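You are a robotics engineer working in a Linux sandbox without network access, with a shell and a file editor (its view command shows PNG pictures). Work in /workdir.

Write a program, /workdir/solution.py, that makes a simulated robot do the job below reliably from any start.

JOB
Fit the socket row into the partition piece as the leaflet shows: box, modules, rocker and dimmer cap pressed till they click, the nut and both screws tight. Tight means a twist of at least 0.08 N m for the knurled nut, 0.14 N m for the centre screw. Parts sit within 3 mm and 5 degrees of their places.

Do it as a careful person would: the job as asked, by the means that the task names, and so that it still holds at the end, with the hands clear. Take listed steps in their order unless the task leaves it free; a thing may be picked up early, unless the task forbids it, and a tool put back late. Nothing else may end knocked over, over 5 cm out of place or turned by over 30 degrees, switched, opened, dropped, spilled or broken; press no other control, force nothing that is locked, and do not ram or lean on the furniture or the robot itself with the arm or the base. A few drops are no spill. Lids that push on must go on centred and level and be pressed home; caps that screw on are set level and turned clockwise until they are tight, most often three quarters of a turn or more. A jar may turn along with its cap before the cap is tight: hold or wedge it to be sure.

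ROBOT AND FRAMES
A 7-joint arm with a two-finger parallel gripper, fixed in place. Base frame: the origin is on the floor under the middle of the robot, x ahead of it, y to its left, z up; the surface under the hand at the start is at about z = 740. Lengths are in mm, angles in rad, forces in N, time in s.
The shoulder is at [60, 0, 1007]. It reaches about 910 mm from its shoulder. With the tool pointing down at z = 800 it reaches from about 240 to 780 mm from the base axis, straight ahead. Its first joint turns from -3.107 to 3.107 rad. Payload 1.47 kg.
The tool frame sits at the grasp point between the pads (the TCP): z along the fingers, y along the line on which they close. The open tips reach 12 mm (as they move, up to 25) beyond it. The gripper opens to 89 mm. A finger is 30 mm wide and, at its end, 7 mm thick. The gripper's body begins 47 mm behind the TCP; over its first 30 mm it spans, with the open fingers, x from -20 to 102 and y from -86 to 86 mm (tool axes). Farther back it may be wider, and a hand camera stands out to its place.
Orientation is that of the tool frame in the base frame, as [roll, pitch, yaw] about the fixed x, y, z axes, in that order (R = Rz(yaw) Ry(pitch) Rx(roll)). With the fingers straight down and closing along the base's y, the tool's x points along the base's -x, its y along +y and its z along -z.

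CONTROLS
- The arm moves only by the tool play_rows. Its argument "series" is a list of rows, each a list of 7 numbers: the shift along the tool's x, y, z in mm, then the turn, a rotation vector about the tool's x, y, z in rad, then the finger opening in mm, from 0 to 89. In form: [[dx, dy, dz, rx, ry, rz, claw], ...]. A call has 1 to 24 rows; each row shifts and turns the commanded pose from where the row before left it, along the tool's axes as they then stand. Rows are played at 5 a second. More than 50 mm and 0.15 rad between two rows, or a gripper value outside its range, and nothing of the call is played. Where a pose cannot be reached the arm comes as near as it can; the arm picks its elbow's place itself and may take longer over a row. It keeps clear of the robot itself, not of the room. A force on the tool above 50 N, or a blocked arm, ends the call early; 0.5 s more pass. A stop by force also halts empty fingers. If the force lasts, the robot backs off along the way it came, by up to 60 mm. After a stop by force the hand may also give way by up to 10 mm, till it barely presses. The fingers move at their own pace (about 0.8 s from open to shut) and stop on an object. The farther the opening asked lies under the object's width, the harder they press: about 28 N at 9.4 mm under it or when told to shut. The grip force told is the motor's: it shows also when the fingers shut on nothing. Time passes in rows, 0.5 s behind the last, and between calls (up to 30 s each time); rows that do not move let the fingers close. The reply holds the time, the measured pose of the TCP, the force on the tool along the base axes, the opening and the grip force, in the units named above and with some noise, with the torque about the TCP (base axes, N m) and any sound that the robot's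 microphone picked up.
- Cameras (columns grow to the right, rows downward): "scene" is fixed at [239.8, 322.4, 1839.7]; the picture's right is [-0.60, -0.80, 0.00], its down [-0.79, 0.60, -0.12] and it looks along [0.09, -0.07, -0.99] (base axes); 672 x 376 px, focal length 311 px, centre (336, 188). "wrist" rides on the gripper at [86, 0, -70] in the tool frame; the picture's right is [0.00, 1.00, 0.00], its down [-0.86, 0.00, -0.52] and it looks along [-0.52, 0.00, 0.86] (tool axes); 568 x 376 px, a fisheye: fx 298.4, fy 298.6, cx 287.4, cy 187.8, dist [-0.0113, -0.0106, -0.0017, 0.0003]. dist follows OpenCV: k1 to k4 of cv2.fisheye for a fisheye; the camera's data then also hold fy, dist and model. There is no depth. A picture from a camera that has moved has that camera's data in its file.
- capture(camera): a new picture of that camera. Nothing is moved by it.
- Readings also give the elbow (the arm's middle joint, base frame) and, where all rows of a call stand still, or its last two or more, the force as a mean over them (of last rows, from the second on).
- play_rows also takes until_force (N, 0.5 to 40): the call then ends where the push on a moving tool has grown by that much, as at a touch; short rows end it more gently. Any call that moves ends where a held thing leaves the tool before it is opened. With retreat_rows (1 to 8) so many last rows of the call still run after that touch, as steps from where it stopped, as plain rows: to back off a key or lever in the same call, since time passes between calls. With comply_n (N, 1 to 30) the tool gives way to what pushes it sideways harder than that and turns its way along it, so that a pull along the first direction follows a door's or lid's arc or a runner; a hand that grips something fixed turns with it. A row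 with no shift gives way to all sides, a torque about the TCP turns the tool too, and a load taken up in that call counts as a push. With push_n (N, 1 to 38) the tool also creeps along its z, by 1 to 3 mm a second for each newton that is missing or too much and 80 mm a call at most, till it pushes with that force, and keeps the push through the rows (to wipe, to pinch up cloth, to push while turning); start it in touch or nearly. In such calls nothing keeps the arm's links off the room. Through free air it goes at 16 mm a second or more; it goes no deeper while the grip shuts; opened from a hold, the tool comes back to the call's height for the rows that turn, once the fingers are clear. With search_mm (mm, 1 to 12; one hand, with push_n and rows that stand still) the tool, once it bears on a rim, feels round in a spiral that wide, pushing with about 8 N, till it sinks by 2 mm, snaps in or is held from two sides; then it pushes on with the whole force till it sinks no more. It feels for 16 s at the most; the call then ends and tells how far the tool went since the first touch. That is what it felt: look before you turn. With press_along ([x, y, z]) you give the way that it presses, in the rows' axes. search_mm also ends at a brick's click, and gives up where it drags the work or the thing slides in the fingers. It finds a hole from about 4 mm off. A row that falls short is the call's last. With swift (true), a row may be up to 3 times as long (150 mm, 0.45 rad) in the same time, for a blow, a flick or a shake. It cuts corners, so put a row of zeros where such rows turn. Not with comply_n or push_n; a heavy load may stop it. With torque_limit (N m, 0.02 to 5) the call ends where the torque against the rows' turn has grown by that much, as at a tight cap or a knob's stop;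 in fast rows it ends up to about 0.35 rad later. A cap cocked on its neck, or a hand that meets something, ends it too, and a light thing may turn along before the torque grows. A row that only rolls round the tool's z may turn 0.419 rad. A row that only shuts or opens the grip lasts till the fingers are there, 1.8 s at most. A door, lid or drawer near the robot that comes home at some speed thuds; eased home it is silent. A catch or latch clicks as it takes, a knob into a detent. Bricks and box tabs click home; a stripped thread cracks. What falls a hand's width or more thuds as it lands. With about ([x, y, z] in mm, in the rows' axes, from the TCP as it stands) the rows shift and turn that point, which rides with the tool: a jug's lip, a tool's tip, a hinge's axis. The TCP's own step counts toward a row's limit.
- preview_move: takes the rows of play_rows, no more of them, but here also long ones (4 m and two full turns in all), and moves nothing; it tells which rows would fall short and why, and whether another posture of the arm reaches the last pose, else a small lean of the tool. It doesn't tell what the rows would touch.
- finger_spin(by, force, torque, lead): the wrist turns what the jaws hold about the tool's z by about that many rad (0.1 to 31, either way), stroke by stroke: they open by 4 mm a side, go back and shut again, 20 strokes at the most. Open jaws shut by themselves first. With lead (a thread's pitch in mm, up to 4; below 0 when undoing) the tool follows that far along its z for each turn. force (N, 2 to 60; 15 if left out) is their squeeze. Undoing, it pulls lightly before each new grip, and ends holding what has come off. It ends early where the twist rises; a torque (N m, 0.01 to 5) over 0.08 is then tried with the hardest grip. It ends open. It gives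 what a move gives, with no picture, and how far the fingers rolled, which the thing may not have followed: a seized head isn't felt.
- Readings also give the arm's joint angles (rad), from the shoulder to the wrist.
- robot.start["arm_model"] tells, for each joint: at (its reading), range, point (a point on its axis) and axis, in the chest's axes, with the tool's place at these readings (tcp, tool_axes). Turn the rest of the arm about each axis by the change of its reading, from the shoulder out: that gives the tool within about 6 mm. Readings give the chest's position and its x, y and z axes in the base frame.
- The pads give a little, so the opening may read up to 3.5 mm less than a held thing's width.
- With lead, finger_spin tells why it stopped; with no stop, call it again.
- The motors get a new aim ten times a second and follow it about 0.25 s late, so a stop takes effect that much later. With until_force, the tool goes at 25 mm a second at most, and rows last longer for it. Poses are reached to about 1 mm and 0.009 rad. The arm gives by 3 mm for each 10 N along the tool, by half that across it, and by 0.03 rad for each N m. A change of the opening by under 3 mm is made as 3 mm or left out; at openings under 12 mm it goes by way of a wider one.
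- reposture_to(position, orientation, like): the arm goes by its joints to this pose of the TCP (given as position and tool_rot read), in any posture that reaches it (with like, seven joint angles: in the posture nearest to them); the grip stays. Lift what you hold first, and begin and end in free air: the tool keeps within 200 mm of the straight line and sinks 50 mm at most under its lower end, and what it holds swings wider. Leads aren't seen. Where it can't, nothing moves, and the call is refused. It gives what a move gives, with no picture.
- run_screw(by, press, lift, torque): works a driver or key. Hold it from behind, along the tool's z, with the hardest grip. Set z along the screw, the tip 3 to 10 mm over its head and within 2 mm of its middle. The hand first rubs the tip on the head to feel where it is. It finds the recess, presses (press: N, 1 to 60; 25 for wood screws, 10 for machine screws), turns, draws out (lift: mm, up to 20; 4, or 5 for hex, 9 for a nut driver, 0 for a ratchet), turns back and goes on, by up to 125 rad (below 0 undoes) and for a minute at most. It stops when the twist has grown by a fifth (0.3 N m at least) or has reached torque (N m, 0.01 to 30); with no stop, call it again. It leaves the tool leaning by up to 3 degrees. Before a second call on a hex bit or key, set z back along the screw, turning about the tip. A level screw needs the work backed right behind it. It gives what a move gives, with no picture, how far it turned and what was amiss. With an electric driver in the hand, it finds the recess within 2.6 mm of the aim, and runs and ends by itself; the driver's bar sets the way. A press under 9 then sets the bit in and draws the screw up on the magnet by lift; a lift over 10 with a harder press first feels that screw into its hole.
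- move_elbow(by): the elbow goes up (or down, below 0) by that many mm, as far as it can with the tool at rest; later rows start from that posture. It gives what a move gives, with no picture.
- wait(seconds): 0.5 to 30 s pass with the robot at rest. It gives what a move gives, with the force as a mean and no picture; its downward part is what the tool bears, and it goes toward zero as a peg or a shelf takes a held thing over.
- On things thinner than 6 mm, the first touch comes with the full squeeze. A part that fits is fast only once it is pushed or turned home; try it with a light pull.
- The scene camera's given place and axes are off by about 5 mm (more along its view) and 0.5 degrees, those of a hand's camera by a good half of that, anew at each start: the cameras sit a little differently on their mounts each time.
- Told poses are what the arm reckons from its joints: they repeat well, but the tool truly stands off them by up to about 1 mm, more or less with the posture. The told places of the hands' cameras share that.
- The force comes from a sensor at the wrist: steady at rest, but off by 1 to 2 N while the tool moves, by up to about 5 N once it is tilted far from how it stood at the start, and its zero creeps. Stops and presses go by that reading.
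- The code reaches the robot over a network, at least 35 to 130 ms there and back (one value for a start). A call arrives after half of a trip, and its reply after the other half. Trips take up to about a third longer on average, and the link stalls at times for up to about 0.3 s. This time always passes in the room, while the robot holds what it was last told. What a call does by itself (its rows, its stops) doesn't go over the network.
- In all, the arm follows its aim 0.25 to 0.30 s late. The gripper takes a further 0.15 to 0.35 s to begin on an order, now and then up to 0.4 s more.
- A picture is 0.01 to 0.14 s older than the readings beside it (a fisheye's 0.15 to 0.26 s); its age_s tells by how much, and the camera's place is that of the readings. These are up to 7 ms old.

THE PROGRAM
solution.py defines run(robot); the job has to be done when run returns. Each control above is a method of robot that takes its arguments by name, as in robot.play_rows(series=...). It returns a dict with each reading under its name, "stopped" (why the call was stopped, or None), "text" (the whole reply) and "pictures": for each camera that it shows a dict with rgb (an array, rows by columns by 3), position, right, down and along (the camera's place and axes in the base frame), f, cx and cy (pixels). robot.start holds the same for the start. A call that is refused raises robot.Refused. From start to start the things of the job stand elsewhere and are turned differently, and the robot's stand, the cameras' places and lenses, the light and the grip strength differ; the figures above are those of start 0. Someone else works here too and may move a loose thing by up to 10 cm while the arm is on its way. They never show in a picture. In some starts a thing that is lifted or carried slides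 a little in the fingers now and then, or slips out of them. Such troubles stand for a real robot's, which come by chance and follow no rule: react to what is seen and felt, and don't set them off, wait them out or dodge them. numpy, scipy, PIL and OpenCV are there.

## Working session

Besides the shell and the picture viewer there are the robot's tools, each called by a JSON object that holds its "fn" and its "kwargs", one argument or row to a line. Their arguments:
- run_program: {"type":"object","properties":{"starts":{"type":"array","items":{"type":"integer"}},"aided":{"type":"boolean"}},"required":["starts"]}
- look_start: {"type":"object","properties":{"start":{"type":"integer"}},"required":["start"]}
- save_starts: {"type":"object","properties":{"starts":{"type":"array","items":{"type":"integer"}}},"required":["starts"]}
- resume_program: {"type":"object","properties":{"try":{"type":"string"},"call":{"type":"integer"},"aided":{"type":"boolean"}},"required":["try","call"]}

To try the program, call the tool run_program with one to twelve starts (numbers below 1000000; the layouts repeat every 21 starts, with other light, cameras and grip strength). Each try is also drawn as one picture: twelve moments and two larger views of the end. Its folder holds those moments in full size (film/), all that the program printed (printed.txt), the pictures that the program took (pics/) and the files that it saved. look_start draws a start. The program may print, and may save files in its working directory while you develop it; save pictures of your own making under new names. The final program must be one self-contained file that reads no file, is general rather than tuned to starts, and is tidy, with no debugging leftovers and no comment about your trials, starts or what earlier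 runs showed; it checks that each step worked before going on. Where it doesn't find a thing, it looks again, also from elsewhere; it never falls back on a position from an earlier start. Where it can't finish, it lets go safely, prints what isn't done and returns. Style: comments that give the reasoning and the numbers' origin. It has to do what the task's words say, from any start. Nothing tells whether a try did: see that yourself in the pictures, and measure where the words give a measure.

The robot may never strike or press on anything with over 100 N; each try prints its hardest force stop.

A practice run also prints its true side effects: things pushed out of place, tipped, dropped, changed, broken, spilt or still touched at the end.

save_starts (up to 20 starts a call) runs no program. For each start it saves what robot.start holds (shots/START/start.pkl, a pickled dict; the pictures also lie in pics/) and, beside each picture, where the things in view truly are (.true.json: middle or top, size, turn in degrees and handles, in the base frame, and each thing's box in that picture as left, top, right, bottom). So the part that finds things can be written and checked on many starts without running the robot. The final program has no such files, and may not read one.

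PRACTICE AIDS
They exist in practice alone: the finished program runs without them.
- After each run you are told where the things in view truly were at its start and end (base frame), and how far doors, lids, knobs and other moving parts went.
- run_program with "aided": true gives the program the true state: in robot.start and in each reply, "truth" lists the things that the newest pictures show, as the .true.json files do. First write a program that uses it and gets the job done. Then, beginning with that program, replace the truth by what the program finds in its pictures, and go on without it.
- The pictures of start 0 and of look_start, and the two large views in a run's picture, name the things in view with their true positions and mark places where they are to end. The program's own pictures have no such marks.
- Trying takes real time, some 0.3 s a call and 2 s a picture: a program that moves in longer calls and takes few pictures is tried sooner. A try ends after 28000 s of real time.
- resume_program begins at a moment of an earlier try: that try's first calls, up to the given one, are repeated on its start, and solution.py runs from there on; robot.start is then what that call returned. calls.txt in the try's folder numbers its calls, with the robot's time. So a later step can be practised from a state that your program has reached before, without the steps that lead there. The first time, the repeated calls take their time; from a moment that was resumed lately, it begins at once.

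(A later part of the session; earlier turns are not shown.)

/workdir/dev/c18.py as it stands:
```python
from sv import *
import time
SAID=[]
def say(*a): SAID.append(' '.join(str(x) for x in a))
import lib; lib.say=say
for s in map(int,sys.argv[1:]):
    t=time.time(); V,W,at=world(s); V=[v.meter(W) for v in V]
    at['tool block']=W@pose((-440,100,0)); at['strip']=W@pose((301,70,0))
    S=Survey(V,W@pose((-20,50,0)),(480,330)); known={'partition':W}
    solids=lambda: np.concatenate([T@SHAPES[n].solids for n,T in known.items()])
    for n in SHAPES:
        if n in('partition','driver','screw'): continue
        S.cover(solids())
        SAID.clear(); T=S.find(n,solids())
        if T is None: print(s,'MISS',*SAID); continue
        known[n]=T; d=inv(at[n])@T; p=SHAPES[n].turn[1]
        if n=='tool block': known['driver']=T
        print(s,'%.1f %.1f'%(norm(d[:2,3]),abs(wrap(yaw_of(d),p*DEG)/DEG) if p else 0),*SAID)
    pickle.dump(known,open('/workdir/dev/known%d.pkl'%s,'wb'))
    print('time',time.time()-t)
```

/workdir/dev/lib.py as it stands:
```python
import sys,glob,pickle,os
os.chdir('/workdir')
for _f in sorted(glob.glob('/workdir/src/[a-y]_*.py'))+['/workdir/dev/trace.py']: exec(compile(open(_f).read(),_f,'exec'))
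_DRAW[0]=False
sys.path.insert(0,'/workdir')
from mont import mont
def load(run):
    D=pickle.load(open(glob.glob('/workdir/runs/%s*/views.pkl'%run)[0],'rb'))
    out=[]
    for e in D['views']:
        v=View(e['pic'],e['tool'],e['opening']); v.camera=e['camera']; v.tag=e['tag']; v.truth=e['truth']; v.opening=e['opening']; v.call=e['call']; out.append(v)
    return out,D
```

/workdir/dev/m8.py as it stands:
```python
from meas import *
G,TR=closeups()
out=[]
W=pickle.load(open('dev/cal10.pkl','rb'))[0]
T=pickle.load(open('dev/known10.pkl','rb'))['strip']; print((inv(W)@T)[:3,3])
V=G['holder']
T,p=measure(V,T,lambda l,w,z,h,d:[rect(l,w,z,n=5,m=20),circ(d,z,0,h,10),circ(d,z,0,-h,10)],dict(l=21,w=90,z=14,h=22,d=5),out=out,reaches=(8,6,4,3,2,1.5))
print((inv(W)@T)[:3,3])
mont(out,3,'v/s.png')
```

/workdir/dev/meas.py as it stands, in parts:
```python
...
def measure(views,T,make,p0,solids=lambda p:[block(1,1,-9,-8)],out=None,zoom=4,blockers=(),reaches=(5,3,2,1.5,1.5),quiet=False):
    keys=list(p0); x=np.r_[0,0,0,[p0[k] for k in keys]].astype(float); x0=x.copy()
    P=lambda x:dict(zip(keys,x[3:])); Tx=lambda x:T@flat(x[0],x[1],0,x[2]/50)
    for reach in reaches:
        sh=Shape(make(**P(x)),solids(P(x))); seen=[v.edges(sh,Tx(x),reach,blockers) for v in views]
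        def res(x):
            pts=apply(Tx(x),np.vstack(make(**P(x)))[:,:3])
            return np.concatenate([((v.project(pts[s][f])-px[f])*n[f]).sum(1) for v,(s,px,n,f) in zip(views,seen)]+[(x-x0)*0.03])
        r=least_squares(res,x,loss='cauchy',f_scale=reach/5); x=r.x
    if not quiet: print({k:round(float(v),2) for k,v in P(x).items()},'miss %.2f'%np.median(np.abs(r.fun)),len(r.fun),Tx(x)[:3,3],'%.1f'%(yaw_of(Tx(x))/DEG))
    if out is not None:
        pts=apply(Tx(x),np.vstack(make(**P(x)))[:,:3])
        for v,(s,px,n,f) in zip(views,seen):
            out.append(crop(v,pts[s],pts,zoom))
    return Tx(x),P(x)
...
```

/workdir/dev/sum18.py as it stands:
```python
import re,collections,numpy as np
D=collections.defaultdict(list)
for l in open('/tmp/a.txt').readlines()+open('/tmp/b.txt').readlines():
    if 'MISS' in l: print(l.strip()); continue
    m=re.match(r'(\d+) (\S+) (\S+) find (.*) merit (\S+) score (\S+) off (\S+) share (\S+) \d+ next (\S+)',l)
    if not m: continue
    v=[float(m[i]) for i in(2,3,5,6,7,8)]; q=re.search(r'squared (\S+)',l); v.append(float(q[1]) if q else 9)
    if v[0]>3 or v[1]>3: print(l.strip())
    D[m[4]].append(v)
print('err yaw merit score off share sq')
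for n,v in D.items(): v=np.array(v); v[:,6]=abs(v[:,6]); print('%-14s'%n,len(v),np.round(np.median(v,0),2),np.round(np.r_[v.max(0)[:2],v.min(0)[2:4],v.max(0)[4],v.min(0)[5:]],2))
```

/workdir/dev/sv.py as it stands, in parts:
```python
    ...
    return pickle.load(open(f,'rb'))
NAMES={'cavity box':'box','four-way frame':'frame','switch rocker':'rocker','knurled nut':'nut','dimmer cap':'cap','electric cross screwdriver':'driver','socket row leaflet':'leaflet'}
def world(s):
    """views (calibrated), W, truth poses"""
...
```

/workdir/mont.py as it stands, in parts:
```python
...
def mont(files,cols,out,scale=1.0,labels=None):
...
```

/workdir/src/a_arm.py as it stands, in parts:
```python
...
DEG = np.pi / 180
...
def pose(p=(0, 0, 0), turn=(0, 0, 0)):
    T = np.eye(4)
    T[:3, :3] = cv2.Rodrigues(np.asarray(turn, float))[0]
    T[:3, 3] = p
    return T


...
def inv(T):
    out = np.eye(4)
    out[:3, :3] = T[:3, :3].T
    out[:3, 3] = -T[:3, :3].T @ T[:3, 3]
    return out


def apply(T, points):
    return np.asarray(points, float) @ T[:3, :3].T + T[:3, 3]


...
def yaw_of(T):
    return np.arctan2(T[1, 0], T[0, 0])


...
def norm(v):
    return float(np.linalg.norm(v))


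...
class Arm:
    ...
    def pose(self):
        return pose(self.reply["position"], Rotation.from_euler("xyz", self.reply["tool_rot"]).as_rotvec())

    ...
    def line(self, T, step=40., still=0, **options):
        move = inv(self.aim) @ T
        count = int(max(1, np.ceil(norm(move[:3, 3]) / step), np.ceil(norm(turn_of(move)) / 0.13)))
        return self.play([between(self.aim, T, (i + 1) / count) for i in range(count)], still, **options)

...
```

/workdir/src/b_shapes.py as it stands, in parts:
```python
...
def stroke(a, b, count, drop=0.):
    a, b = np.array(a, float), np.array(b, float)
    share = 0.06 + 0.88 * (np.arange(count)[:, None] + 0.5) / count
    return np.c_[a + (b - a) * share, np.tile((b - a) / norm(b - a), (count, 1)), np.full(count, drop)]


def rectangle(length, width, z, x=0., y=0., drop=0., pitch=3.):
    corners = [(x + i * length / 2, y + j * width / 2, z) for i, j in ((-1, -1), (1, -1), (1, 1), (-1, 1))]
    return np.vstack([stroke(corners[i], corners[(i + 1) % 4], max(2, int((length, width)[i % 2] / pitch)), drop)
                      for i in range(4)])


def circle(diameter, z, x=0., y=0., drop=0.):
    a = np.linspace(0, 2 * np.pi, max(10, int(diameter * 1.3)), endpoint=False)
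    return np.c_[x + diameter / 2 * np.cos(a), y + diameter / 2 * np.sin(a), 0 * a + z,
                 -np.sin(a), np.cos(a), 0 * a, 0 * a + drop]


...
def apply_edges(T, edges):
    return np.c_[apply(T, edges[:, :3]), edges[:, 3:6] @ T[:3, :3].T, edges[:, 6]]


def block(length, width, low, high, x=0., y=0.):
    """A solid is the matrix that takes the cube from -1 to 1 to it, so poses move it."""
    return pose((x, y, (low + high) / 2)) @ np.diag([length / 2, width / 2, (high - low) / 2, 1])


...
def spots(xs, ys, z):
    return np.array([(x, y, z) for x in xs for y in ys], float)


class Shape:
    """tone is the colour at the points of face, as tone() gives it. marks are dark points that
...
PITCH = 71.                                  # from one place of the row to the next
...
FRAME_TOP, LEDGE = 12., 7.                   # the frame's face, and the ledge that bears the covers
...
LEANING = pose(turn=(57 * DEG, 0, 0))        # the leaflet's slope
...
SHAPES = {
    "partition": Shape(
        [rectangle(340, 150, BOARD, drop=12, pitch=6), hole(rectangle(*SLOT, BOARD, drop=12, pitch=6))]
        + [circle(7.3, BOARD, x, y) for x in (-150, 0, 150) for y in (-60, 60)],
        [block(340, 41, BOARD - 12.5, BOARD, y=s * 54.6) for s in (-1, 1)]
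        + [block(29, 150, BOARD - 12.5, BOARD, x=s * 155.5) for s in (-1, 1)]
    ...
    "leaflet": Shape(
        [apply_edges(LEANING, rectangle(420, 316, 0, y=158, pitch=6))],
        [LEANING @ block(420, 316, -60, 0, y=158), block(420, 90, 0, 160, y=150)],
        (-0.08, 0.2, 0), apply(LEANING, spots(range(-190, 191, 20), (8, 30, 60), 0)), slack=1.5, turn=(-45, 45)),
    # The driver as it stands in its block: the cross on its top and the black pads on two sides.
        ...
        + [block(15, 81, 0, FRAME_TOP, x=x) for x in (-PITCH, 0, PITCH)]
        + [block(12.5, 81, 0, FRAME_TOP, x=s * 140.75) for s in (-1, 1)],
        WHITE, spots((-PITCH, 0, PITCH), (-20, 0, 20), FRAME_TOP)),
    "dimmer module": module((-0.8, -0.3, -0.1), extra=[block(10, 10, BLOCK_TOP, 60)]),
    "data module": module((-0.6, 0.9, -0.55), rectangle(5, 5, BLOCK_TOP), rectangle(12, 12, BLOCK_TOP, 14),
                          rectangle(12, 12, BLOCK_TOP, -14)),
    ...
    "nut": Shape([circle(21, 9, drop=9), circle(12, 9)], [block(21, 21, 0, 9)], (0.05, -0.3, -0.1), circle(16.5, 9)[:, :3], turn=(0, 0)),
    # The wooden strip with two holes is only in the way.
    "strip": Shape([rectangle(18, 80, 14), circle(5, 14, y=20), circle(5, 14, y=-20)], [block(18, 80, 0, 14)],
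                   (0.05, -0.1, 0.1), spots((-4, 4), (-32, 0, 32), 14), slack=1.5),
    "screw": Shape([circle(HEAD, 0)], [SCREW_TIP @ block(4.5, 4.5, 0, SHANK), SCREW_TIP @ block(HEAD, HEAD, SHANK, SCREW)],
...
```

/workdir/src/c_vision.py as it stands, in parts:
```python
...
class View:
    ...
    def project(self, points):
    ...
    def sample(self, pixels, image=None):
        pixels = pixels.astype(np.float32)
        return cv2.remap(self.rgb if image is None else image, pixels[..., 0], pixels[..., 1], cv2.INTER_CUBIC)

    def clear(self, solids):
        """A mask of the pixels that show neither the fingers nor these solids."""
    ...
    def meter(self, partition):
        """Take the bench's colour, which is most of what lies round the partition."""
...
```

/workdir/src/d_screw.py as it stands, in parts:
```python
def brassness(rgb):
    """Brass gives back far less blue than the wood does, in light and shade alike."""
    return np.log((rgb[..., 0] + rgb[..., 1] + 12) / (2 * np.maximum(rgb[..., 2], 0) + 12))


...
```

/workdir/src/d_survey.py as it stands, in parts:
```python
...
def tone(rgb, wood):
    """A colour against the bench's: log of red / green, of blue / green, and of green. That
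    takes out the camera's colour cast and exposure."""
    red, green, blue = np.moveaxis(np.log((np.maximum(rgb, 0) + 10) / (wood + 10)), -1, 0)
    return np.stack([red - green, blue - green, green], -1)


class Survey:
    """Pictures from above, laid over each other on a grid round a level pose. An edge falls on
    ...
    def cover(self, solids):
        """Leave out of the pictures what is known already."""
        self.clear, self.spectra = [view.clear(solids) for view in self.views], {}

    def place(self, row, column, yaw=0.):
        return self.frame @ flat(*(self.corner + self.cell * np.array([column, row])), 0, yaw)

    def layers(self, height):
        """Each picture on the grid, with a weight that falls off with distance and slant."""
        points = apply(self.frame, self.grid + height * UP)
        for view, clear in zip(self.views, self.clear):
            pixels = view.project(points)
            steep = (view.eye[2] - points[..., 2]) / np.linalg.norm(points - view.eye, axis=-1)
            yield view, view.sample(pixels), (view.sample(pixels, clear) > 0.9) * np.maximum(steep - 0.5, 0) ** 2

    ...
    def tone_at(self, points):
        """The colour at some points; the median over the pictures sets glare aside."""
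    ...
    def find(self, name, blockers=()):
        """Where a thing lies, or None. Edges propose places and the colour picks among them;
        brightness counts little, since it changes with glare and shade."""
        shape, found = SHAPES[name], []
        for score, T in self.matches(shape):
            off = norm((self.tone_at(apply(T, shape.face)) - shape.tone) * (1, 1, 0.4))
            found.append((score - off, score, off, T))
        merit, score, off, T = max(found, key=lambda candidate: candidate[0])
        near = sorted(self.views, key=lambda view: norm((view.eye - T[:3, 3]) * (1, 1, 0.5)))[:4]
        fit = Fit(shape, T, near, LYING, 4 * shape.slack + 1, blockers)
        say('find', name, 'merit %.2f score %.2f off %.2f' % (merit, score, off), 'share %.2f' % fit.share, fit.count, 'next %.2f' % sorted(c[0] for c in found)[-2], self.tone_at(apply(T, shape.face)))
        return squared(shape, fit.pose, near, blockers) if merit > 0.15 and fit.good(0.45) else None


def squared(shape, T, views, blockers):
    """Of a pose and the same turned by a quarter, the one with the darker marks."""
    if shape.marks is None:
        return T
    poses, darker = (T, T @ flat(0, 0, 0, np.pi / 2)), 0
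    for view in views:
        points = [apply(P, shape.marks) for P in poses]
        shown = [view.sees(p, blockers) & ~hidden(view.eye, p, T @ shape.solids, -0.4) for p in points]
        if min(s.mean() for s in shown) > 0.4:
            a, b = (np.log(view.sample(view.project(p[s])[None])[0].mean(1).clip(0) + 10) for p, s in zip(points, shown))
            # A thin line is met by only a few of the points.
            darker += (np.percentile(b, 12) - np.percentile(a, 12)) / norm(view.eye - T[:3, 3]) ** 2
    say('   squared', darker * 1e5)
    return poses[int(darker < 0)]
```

View /workdir/v/s.png

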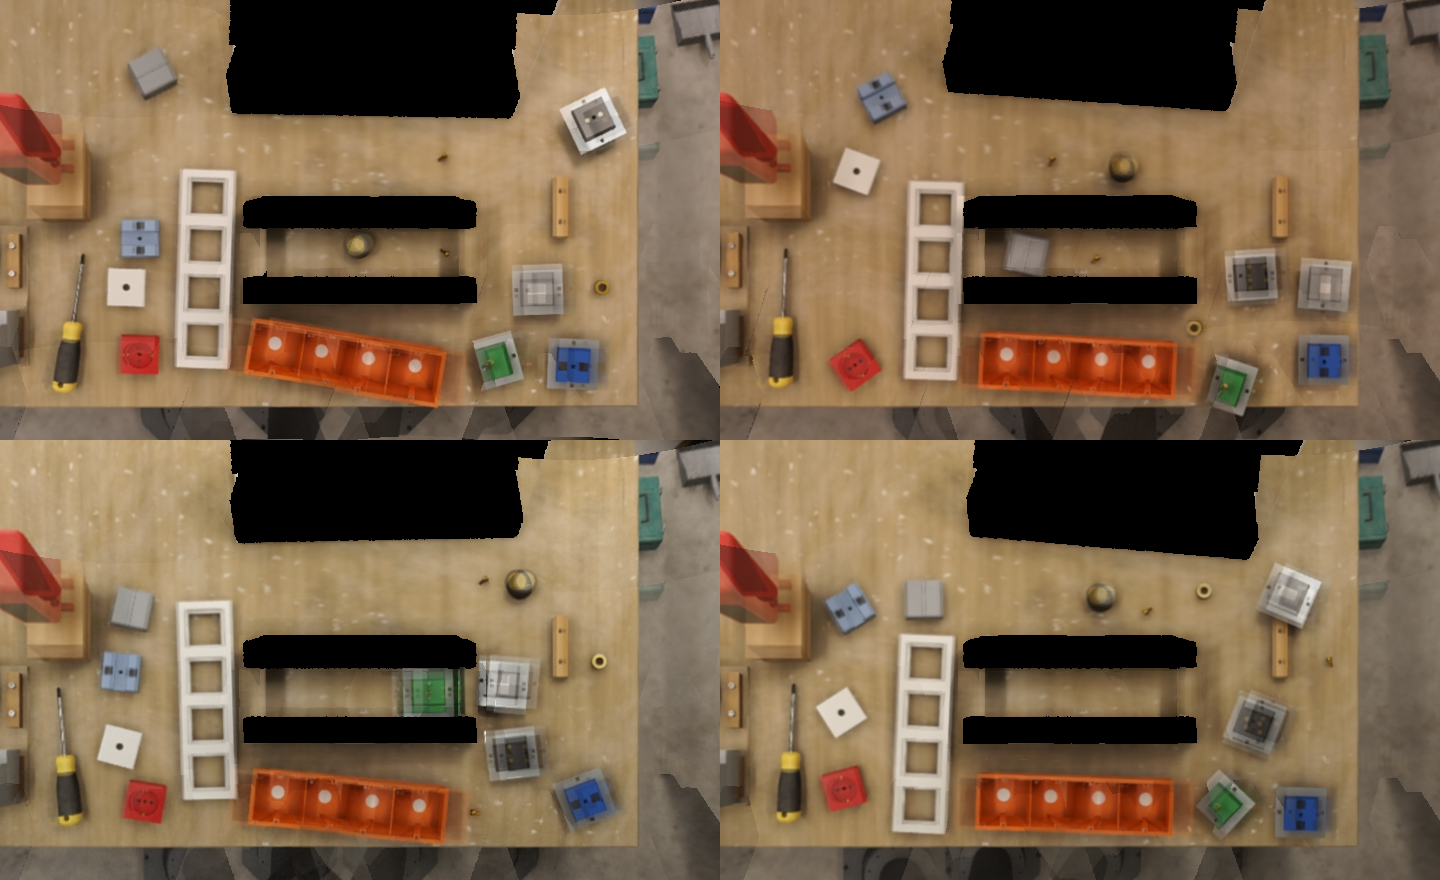

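```bash
cd /workdir; sed -i 's/solids(P(x))); seen/solids(P(x)),0,0); seen/' dev/meas.py; sed -i "s/^V=G\['holder'\]/V=G['holder']; T=W@pose((300,70,0))/" dev/m8.py; cd dev; python3 m8.py
```

```text
[301.6   65.07   0.05]
{'l': 22.12, 'w': 90.28, 'z': 14.27, 'h': 22.53, 'd': 5.42} miss 0.29 209 [ 562.07 -411.29  739.72] -90.1
[300.25  67.96   0.  ]
```

```bash
cd /workdir; python3 - <<'E'
s=open('src/b_shapes.py').read()
s=s.replace('''Shape([rectangle(18, 80, 14), circle(5, 14, y=20), circle(5, 14, y=-20)], [block(18, 80, 0, 14)],
                   (0.05, -0.1, 0.1), spots((-4, 4), (-32, 0, 32), 14), slack=1.5)''','''Shape([rectangle(22, 90, 14), circle(5.4, 14, y=22.5), circle(5.4, 14, y=-22.5)], [block(22, 90, 0, 14)],
                   (0.07, -0.13, 0.05), spots((-4, 4), (-34, 0, 34), 14), slack=1.5)''')
s=s.replace('''[apply_edges(LEANING, rectangle(420, 316, 0, y=158, pitch=6))],''','''[apply_edges(LEANING, stroke(a, b, count)) for a, b, count in
         (((-210, 0, 0), (210, 0, 0), 30), ((210, 0, 0), (210, 30, 0), 15), ((-210, 30, 0), (-210, 0, 0), 15))],''').replace("turn=(-45, 45)","turn=(-35, 35)")
open('src/b_shapes.py','w').write(s)
s=open('src/d_survey.py').read()
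s=s.replace('''            off = norm((self.tone_at(apply(T, shape.face)) - shape.tone) * (1, 1, 0.4))
''','''            off = norm((self.tone_at(apply(T, shape.face)) - shape.tone) * (1, 1, 0.25)) / (0.3 + norm(shape.tone[:2]))
''').replace("merit > 0.15","merit > 0.1").replace("brightness counts little, since it changes with glare and shade.","glare and shade change the brightness most, and strong colours more than pale ones.")
s=s.replace('''

def squared(''','''
    def fused(self, height, measure):
        """The mean over the pictures of some measure of their colours, and where any shows."""
        total, weights = 0, 1e-4
        for view, image, weight in self.layers(height):
            total, weights = total + weight * measure(image, view.wood), weights + weight
        return (total / weights).astype(np.float32), weights > 0.02

    def screws(self, height=3):
        """Brassy spots of a screw's size, the plainest first."""
        brass, _ = self.fused(height, lambda image, wood: brassness(image) - brassness(wood))
        spot = cv2.GaussianBlur(brass, (0, 0), 2 / self.cell)
        spot -= cv2.morphologyEx(spot, cv2.MORPH_OPEN, np.ones((int(16 / self.cell),) * 2))
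        for _ in range(8):
            row, column = np.unravel_index(spot.argmax(), spot.shape)
            yield spot[row, column], self.place(row, column)
            cv2.circle(spot, (int(column), int(row)), int(12 / self.cell), 0, -1)

    def clutter(self):
        """Solids round what is neither bench nor known. Specks of paint and shadows are too small
        or too faint, and what runs off the grid is the floor."""
        odd, _ = self.fused(8, lambda image, wood: np.linalg.norm(tone(image, wood) * (1, 1, 0.3), axis=-1) > 0.24)
        self.odd = odd
        odd = cv2.morphologyEx((odd > 0.8).astype(np.uint8), cv2.MORPH_CLOSE, np.ones((3, 3)))
        solids = []
        for outline in cv2.findContours(odd, cv2.RETR_EXTERNAL, cv2.CHAIN_APPROX_SIMPLE)[0]:
            (column, row), sides, angle = cv2.minAreaRect(outline)
            length, width = np.array(sides) * self.cell
            if 12 < min(length, width) < 60 and outline.min() > 0 and (outline.max((0, 1)) + 1 < odd.shape[::-1]).all():
                solids.append(self.place(row, column, angle * DEG) @ block(length, width, 0, min(length, width, 35)))
        return np.array(solids).reshape(-1, 4, 4)


def squared(''',1)
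open('src/d_survey.py','w').write(s)
s=open('dev/c18.py').read()
s=s.replace("SAID.clear(); T=S.find(n,solids())","SAID.clear(); T=(Survey(V,W@pose((0,230,0)),(450,150)) if n=='leaflet' else S).find(n,solids())").replace("(301,70,0)","(300,68,0)")
open('dev/c18.py','w').write(s)
E
cat > dev/c19.py <<'E'
from sv import *
ims=[]
for s in range(20):
    V,W,at=world(s); V=[v.meter(W) for v in V]
    known=pickle.load(open('/workdir/dev/known%d.pkl'%s,'rb'))
    S=Survey(V,W@pose((-20,50,0)),(480,330)); S.cover(np.concatenate([T@SHAPES[n].solids for n,T in known.items()]))
    tr=[apply(at[n],(-3,0,0)) for n in at if 'screw ' in n]
    print(s,len(tr),[('%.2f'%v,round(min(norm(T[:2,3]-t[:2]) for t in tr)),)+(tuple(int(k) for k in (inv(W)@T)[:2,3]) if i>1 else ()) for i,(v,T) in enumerate(S.screws())][:4])
    C=S.clutter(); im=cv2.cvtColor((S.odd*255).astype(np.uint8),cv2.COLOR_GRAY2BGR)
    for c in C:
        p=(apply(inv(S.frame)@c,[(-1,-1,0),(1,-1,0),(1,1,0),(-1,1,0)])[:,:2]-S.corner)/S.cell; cv2.polylines(im,[p.astype(np.int32)],True,(0,0,255),2)
    ims.append(im[::-1])
mont(ims,5,'v/s.png',0.5)
E
cd dev; export OMP_NUM_THREADS=1; (python3 c18.py 0 1 2 3 4 5 6 7 8 9 > /tmp/a.txt & python3 c18.py 10 11 12 13 14 15 16 17 18 19 > /tmp/b.txt; wait); python3 sum18.py | tail -25; python3 c19.py
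```

```text
5 4.4 0.3 find leaflet merit 0.68 score 0.72 off 0.04 share 0.85 148 next 0.51 [-0.09  0.19 -0.05]
6 3.2 0.0 find leaflet merit 0.65 score 0.70 off 0.05 share 0.81 162 next 0.50 [-0.09  0.19 -0.09]
7 3.2 0.5 find leaflet merit 0.60 score 0.67 off 0.06 share 0.88 157 next 0.49 [-0.08  0.19 -0.13]
10 3.3 0.3 find leaflet merit 0.64 score 0.68 off 0.04 share 0.91 153 next 0.53 [-0.09  0.19 -0.04]
13 4.2 0.2 find leaflet merit 0.69 score 0.72 off 0.03 share 0.78 124 next 0.57 [-0.09  0.19 -0.05]
14 4.1 0.4 find leaflet merit 0.61 score 0.69 off 0.08 share 0.84 158 next 0.48 [-0.1   0.17 -0.09]
14 MISS find tool block merit -0.38 score 0.38 off 0.76 share 0.61 323 next -0.42 [-0.    0.   -0.01]
15 3.3 0.3 find leaflet merit 0.68 score 0.70 off 0.03 share 0.80 158 next 0.53 [-0.08  0.19 -0.04]
16 3.7 0.1 find leaflet merit 0.67 score 0.70 off 0.03 share 0.79 163 next 0.47 [-0.09  0.2  -0.03]
err yaw merit score off share sq
leaflet        20 [2.85 0.3  0.68 0.72 0.04 0.85 9.  ] [4.6  0.5  0.58 0.63 0.08 0.78 9.  ]
tool block     19 [0.6  0.1  0.42 0.45 0.03 0.87 9.  ] [1.4  0.2  0.36 0.39 0.05 0.84 9.  ]
box            20 [1.1  0.2  0.78 0.84 0.06 0.99 9.  ] [2.3  0.5  0.71 0.8  0.1  0.95 9.  ]
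frame          20 [1.1  0.25 0.86 0.89 0.02 0.9  9.  ] [2.4  0.6  0.74 0.85 0.13 0.79 9.  ]
dimmer module  20 [0.95 0.25 0.62 0.74 0.16 0.94 1.75] [1.7  0.6  0.41 0.61 0.31 0.84 0.58]
data module    20 [1.1  0.2  0.66 0.7  0.05 0.96 0.67] [2.3  0.6  0.45 0.52 0.16 0.81 0.15]
power module   20 [1.15 0.2  0.76 0.8  0.05 0.98 2.67] [2.6  0.4  0.61 0.74 0.18 0.88 1.22]
switch module  20 [1.05 0.2  0.72 0.75 0.02 0.95 1.89] [2.6  0.6  0.49 0.58 0.09 0.88 0.31]
socket cover   20 [1.3  0.25 0.64 0.7  0.04 0.98 0.37] [2.3  0.6  0.52 0.62 0.17 0.95 0.07]
data cover     20 [1.2  0.2  0.75 0.78 0.02 0.98 1.53] [2.5  0.5  0.63 0.69 0.06 0.89 0.98]
dimmer cover   20 [1.   0.3  0.92 0.95 0.02 0.98 9.  ] [2.4  0.5  0.88 0.89 0.06 0.87 9.  ]
rocker         20 [1.2  0.25 0.74 0.76 0.02 1.   0.17] [2.   1.1  0.62 0.66 0.07 0.99 0.05]
cap            20 [1.05 0.   0.58 0.7  0.12 1.   9.  ] [2.7  0.   0.25 0.63 0.38 0.91 9.  ]
nut            20 [1.05 0.   0.7  0.84 0.14 0.97 9.  ] [2.7  0.   0.26 0.66 0.47 0.58 9.  ]
strip          20 [0.5  0.1  0.78 0.8  0.03 1.   9.  ] [1.1  0.3  0.61 0.66 0.08 1.   9.  ]
0 2 [('nan', 891), ('nan', 878), ('nan', 749, -300, -279), ('nan', 737, -286, -279)]
1 2 [('nan', 817), ('nan', 720), ('nan', 706, -389, -279), ('nan', 574, -255, -279)]
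2 2 [('nan', 745), ('nan', 732), ('nan', 595, -308, -280), ('nan', 582, -294, -280)]
3 2 [('nan', 725), ('nan', 715), ('nan', 608, -323, -279), ('nan', 595, -309, -279)]
4 2 [('nan', 644), ('nan', 633), ('nan', 536, -293, -280), ('nan', 528, -279, -280)]
5 2 [('nan', 728), ('nan', 717), ('nan', 606, -342, -280), ('nan', 596, -329, -280)]
6 2 [('nan', 556), ('nan', 545), ('nan', 424, -304, -280), ('nan', 414, -291, -279)]
7 2 [('nan', 733), ('nan', 721), ('nan', 597, -320, -280), ('nan', 585, -306, -280)]
8 2 [('nan', 576), ('nan', 564), ('nan', 445, -303, -280), ('nan', 435, -290, -280)]
9 2 [('nan', 653), ('nan', 641), ('nan', 530, -322, -279), ('nan', 519, -309, -279)]
10 2 [('nan', 557), ('nan', 544), ('nan', 336, -205, -280), ('nan', 322, -192, -280)]
11 2 [('nan', 652), ('nan', 639), ('nan', 497, -314, -280), ('nan', 484, -300, -280)]
12 2 [('nan', 672), ('nan', 597), ('nan', 587, -390, -279), ('nan', 499, -261, -279)]
13 2 [('nan', 624), ('nan', 611), ('nan', 479, -281, -280), ('nan', 466, -267, -280)]
14 2 [('nan', 897), ('nan', 884), ('nan', 800, -381, -280), ('nan', 788, -368, -279)]
15 2 [('nan', 688), ('nan', 677), ('nan', 574, -309, -279), ('nan', 565, -295, -279)]
16 2 [('nan', 439), ('nan', 428), ('nan', 337, -261, -280), ('nan', 329, -248, -280)]
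17 2 [('nan', 609), ('nan', 599), ('nan', 505, -330, -280), ('nan', 497, -317, -280)]
18 2 [('nan', 518), ('nan', 507), ('nan', 401, -289, -280), ('nan', 391, -276, -280)]
19 2 [('nan', 592), ('nan', 529), ('nan', 520, -395, -279), ('nan', 447, -260, -279)]/workdir/src/d_screw.py:5: RuntimeWarning: invalid value encountered in log
  return np.log((rgb[..., 0] + rgb[..., 1] + 12) / (2 * np.maximum(rgb[..., 2], 0) + 12))
```

```bash
cd /workdir; python3 - <<'E'
s=open('src/c_vision.py').read()
s=s.replace("pixels[..., 1], cv2.INTER_CUBIC)","pixels[..., 1], cv2.INTER_CUBIC).clip(0)")
open('src/c_vision.py','w').write(s)
s=open('src/d_screw.py').read()
s=s.replace("np.maximum(rgb[..., 2], 0)","rgb[..., 2]")
open('src/d_screw.py','w').write(s)
s=open('src/d_survey.py').read()
s=s.replace("(np.maximum(rgb, 0) + 10)","(rgb + 10)").replace(".mean(1).clip(0) + 10)",".mean(1) + 10)")
open('src/d_survey.py','w').write(s)
s=open('src/b_shapes.py').read()
s=s.replace('''        + [block(12.5, 81, 0, FRAME_TOP, x=s * 140.75) for s in (-1, 1)],
''','''        + [block(12.5, 81, 0, FRAME_TOP, x=s * 140.75) for s in (-1, 1)]
        + [block(280, 5, 0, LEDGE, y=s * 26) for s in (-1, 1)] + [block(24, 56, 0, LEDGE, x=x) for x in (-PITCH, 0, PITCH)]
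        + [block(5, 56, 0, LEDGE, x=s * 132.5) for s in (-1, 1)],
''')
open('src/b_shapes.py','w').write(s)
E
cd dev; python3 c19.py
```

```text
0 2 [('0.52', 852), ('0.50', 4), ('0.48', 0, 391, 9), ('0.45', 870, -457, -195)]
1 2 [('0.68', 3), ('0.66', 2), ('0.53', 768, -455, -192), ('0.49', 780, -467, -195)]
2 2 [('0.75', 720), ('0.66', 4), ('0.65', 2, 181, 159), ('0.62', 332, 428, 378)]
3 2 [('0.80', 665), ('0.73', 2), ('0.68', 2, 272, -147), ('0.46', 649, -434, -200)]
4 2 [('0.61', 1), ('0.57', 1), ('0.54', 396, 458, 378), ('0.49', 618, -477, -176)]
5 2 [('0.47', 659), ('0.46', 3), ('0.45', 1, 125, 107), ('0.40', 648, -442, -206)]
6 2 [('0.78', 514), ('0.71', 2), ('0.68', 3, 24, -8), ('0.59', 552, 452, 378)]
7 2 [('0.79', 676), ('0.70', 1), ('0.65', 2, 208, -2), ('0.44', 659, -426, -176)]
8 2 [('0.71', 544), ('0.67', 3), ('0.63', 2, 187, 161), ('0.55', 524, -449, -184)]
9 2 [('0.86', 3), ('0.68', 612), ('0.63', 4, 129, -1), ('0.46', 596, -433, -201)]
10 2 [('0.69', 4), ('0.68', 557), ('0.66', 1, 246, 18), ('0.59', 580, -454, -203)]
11 2 [('0.77', 615), ('0.70', 2), ('0.68', 1, 187, 170), ('0.49', 597, -423, -188)]
12 2 [('0.69', 1), ('0.56', 554), ('0.54', 1, 45, 112), ('0.53', 573, -442, -185)]
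13 2 [('0.74', 2), ('0.69', 3), ('0.63', 677, -488, -200), ('0.61', 653, -464, -199)]
14 2 [('0.51', 838), ('0.44', 1), ('0.44', 850, -467, -197), ('0.43', 2, 346, 56)]
15 2 [('0.77', 626), ('0.65', 2), ('0.63', 1, 374, 48), ('0.47', 608, -424, -183)]
16 2 [('0.79', 3), ('0.62', 430), ('0.57', 2, -63, -10), ('0.53', 442, -461, -200)]
17 2 [('0.58', 528), ('0.55', 5), ('0.49', 3, -32, 125), ('0.48', 514, -441, -182)]
18 2 [('0.63', 1), ('0.58', 3), ('0.56', 496, -462, -184), ('0.55', 359, 458, 378)]
19 2 [('0.77', 3), ('0.72', 3), ('0.60', 496, -458, -180), ('0.59', 524, -495, -177)]
```

View /workdir/v/s.png

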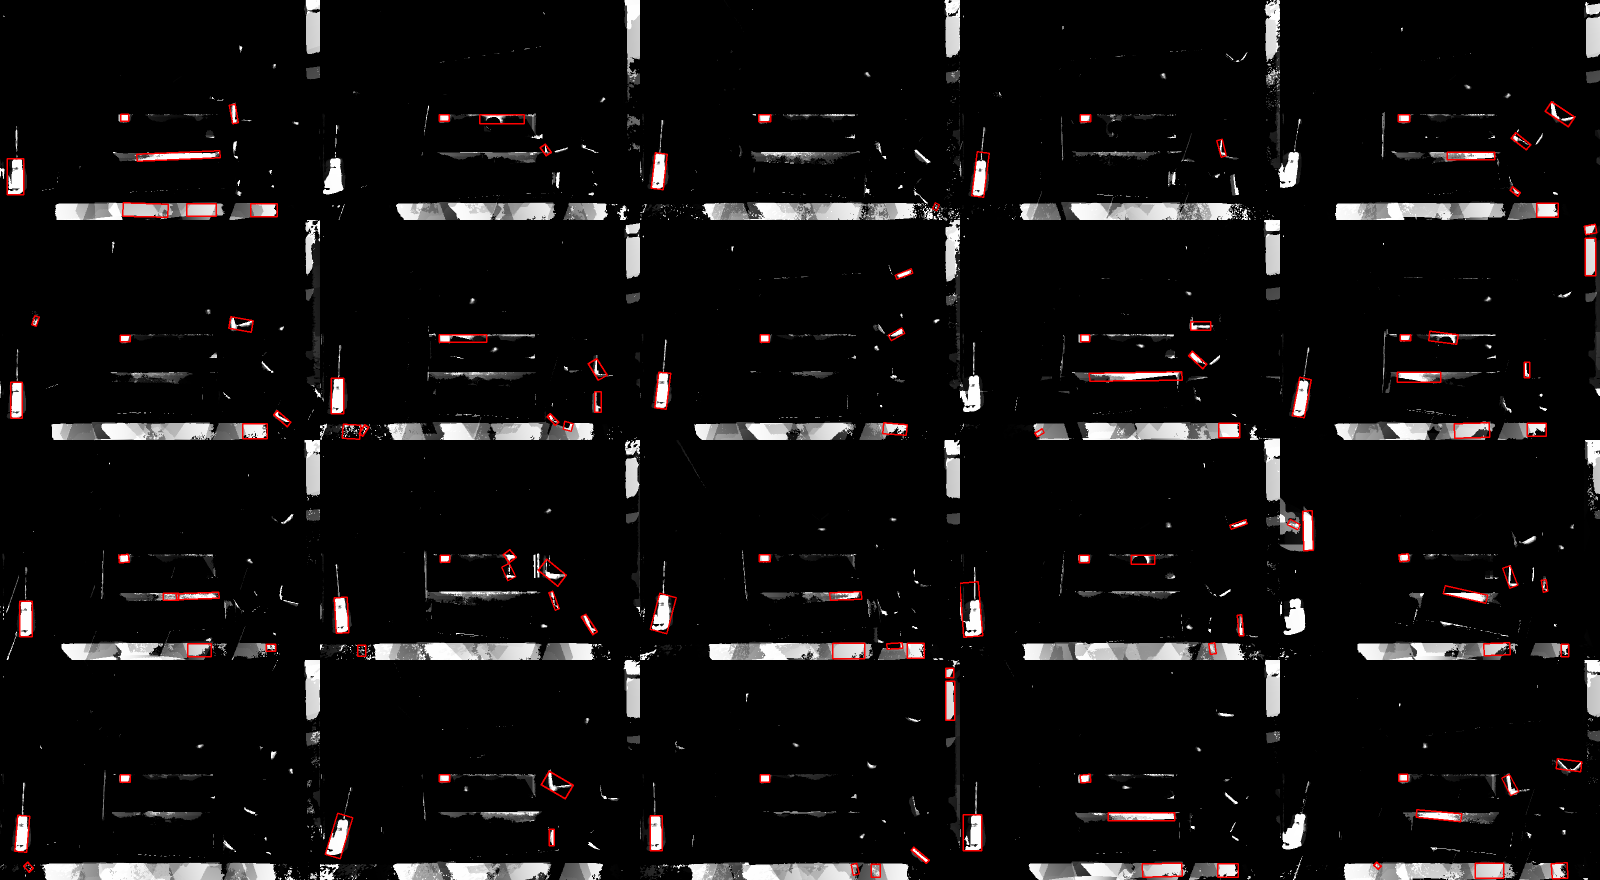

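```bash
cd /workdir; cat > dev/m9.py <<'E'
from sv import *
from meas import crop
ims=[]
for s in (9,6,3):
    V,W,at=world(s); V=[v.meter(W) for v in V]; T=at['cross screwdriver']; print(T[:2,3],yaw_of(T)/DEG,(inv(W)@T)[:2,3])
    v=V[0]; u,w=np.meshgrid(np.arange(-120,120,.25),np.arange(30,-30,-.25))
    for h in (16,):
        im=v.sample(v.project(apply(T,np.stack([u,w,0*u+h],-1)))).clip(0,255).astype(np.uint8)[...,::-1].copy()
        for x in range(-120,120,20): cv2.putText(im,str(x),((x+120)*4,12),0,.4,(255,255,255)); cv2.line(im,((x+120)*4,12),((x+120)*4,40),(255,255,255))
        ims.append(im)
    print([tone(v.sample(v.project(apply(T,[[(x,0,30)]])))[0,0],v.wood) for x in(-60,-45,45,60)])
mont(ims,1,'v/s.png')
E
cd dev; python3 m9.py
```

```text
[393. 369.] -7.0 [-429.3  -101.48]
[array([-0.08,  0.21, -0.6 ], dtype=float32), array([-0.09,  0.23, -0.69], dtype=float32), array([-0.02,  0.04, -0.08], dtype=float32), array([-0.02,  0.03, -0.11], dtype=float32)]
[400. 484.] -1.0 [-444.67  -95.05]
[array([-0.07,  0.24, -0.7 ], dtype=float32), array([-0.09,  0.25, -0.78], dtype=float32), array([-0.03,  0.07, -0.03], dtype=float32), array([-0.02,  0.07, -0.01], dtype=float32)]
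[ 11. 615.] 41.0 [-438.04 -102.2 ]
[array([-0.05,  0.24, -0.62], dtype=float32), array([-0.08,  0.2 , -0.66], dtype=float32), array([-0.02,  0.06,  0.07], dtype=float32), array([-0.01,  0.08,  0.03], dtype=float32)]
```

View /workdir/v/s.png

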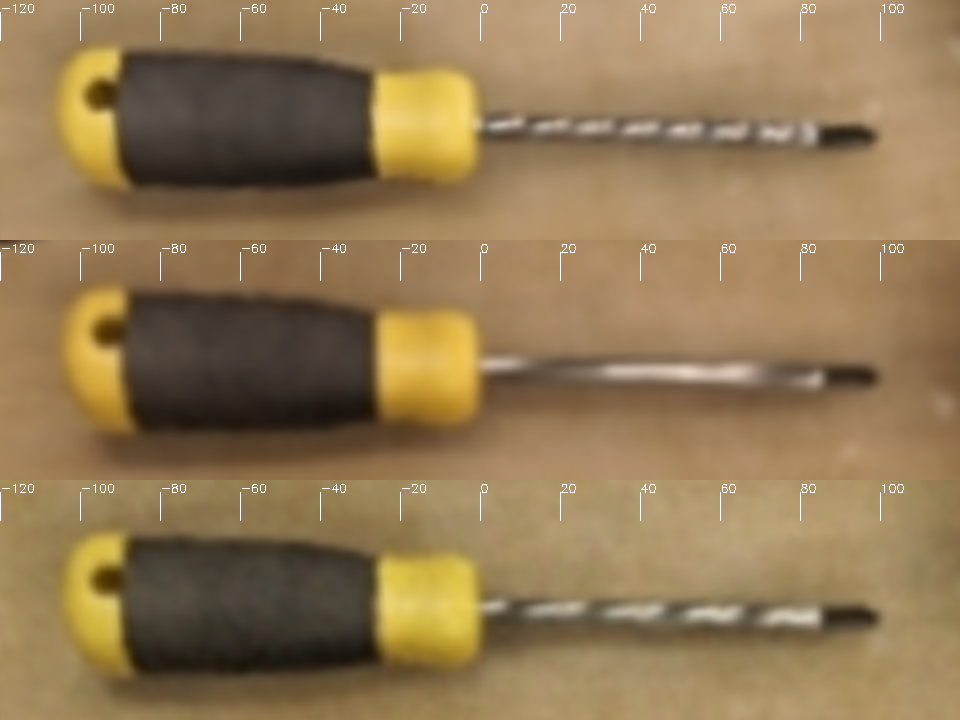

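```bash
cd /workdir; python3 - <<'E'
s=open('src/b_shapes.py').read()
s=s.replace('''    # The wooden strip with two holes is only in the way.
''','''    # A hand screwdriver and a wooden strip with two holes are only in the way.
    "hand driver": Shape([rectangle(62, 32, 22, x=-57), rectangle(90, 5.4, 15, x=50, pitch=5)],
                         [block(106, 34, 0, 22, x=-53), block(100, 6, 0, 15, x=50)],
                         (-0.08, 0.23, -0.7), spots((-75, -60, -45), (-4, 4), 28), slack=2.5, turn=(0, 360)),
''')
open('src/b_shapes.py','w').write(s)
s=open('src/d_survey.py').read()
a=s.index("    def fused("); b=s.index("def squared(")
s=s[:a]+'''    def brass_spots(self, height=3):
        """Places of brassy spots as small as a screw, the plainest first."""
        total, weights = 0, 1e-4
        for view, image, weight in self.layers(height):
            total, weights = total + weight * (brassness(image) - brassness(view.wood)), weights + weight
        spot = cv2.GaussianBlur((total / weights).astype(np.float32), (0, 0), 2 / self.cell)
        spot -= cv2.morphologyEx(spot, cv2.MORPH_OPEN, np.ones((int(16 / self.cell),) * 2))
        while spot.max() > 0.15:
            row, column = np.unravel_index(spot.argmax(), spot.shape)
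            say('brass spot', spot.max(), self.corner + self.cell * np.array([column, row]))
            yield self.place(row, column)
            cv2.circle(spot, (int(column), int(row)), int(12 / self.cell), 0, -1)


'''+s[b:]
open('src/d_survey.py','w').write(s)
s=open('dev/c18.py').read()
s=s.replace("at['tool block']=","at['hand driver']=at.get('cross screwdriver',W); at['tool block']=")
open('dev/c18.py','w').write(s)
E
cd dev; export OMP_NUM_THREADS=1; (python3 c18.py 0 2 4 6 8 > /tmp/a.txt & python3 c18.py 11 13 15 17 19 > /tmp/b.txt; wait); python3 sum18.py | grep "hand\|MISS"
```

```text
2 3.8 0.5 find hand driver merit 0.57 score 0.62 off 0.04 share 0.97 270 next 0.42 [-0.07  0.21 -0.75]
4 4.3 1.7 find hand driver merit 0.47 score 0.50 off 0.03 share 0.85 248 next 0.36 [-0.08  0.22 -0.73]
6 3.4 0.3 find hand driver merit 0.59 score 0.62 off 0.03 share 0.91 264 next 0.40 [-0.08  0.24 -0.75]
8 463.1 91.6 find hand driver merit 0.53 score 0.54 off 0.02 share 0.89 255 next 0.37 [-0.08  0.23 -0.74]
19 190.4 11.3 find hand driver merit 0.19 score 0.29 off 0.10 share 0.71 144 next -0.12 [-0.11  0.27 -0.63]
hand driver    10 [3.15 0.6  0.58 0.62 0.03 0.9  9.  ] [4.631e+02 9.160e+01 1.900e-01 2.900e-01 1.000e-01 7.100e-01 9.000e+00]
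```

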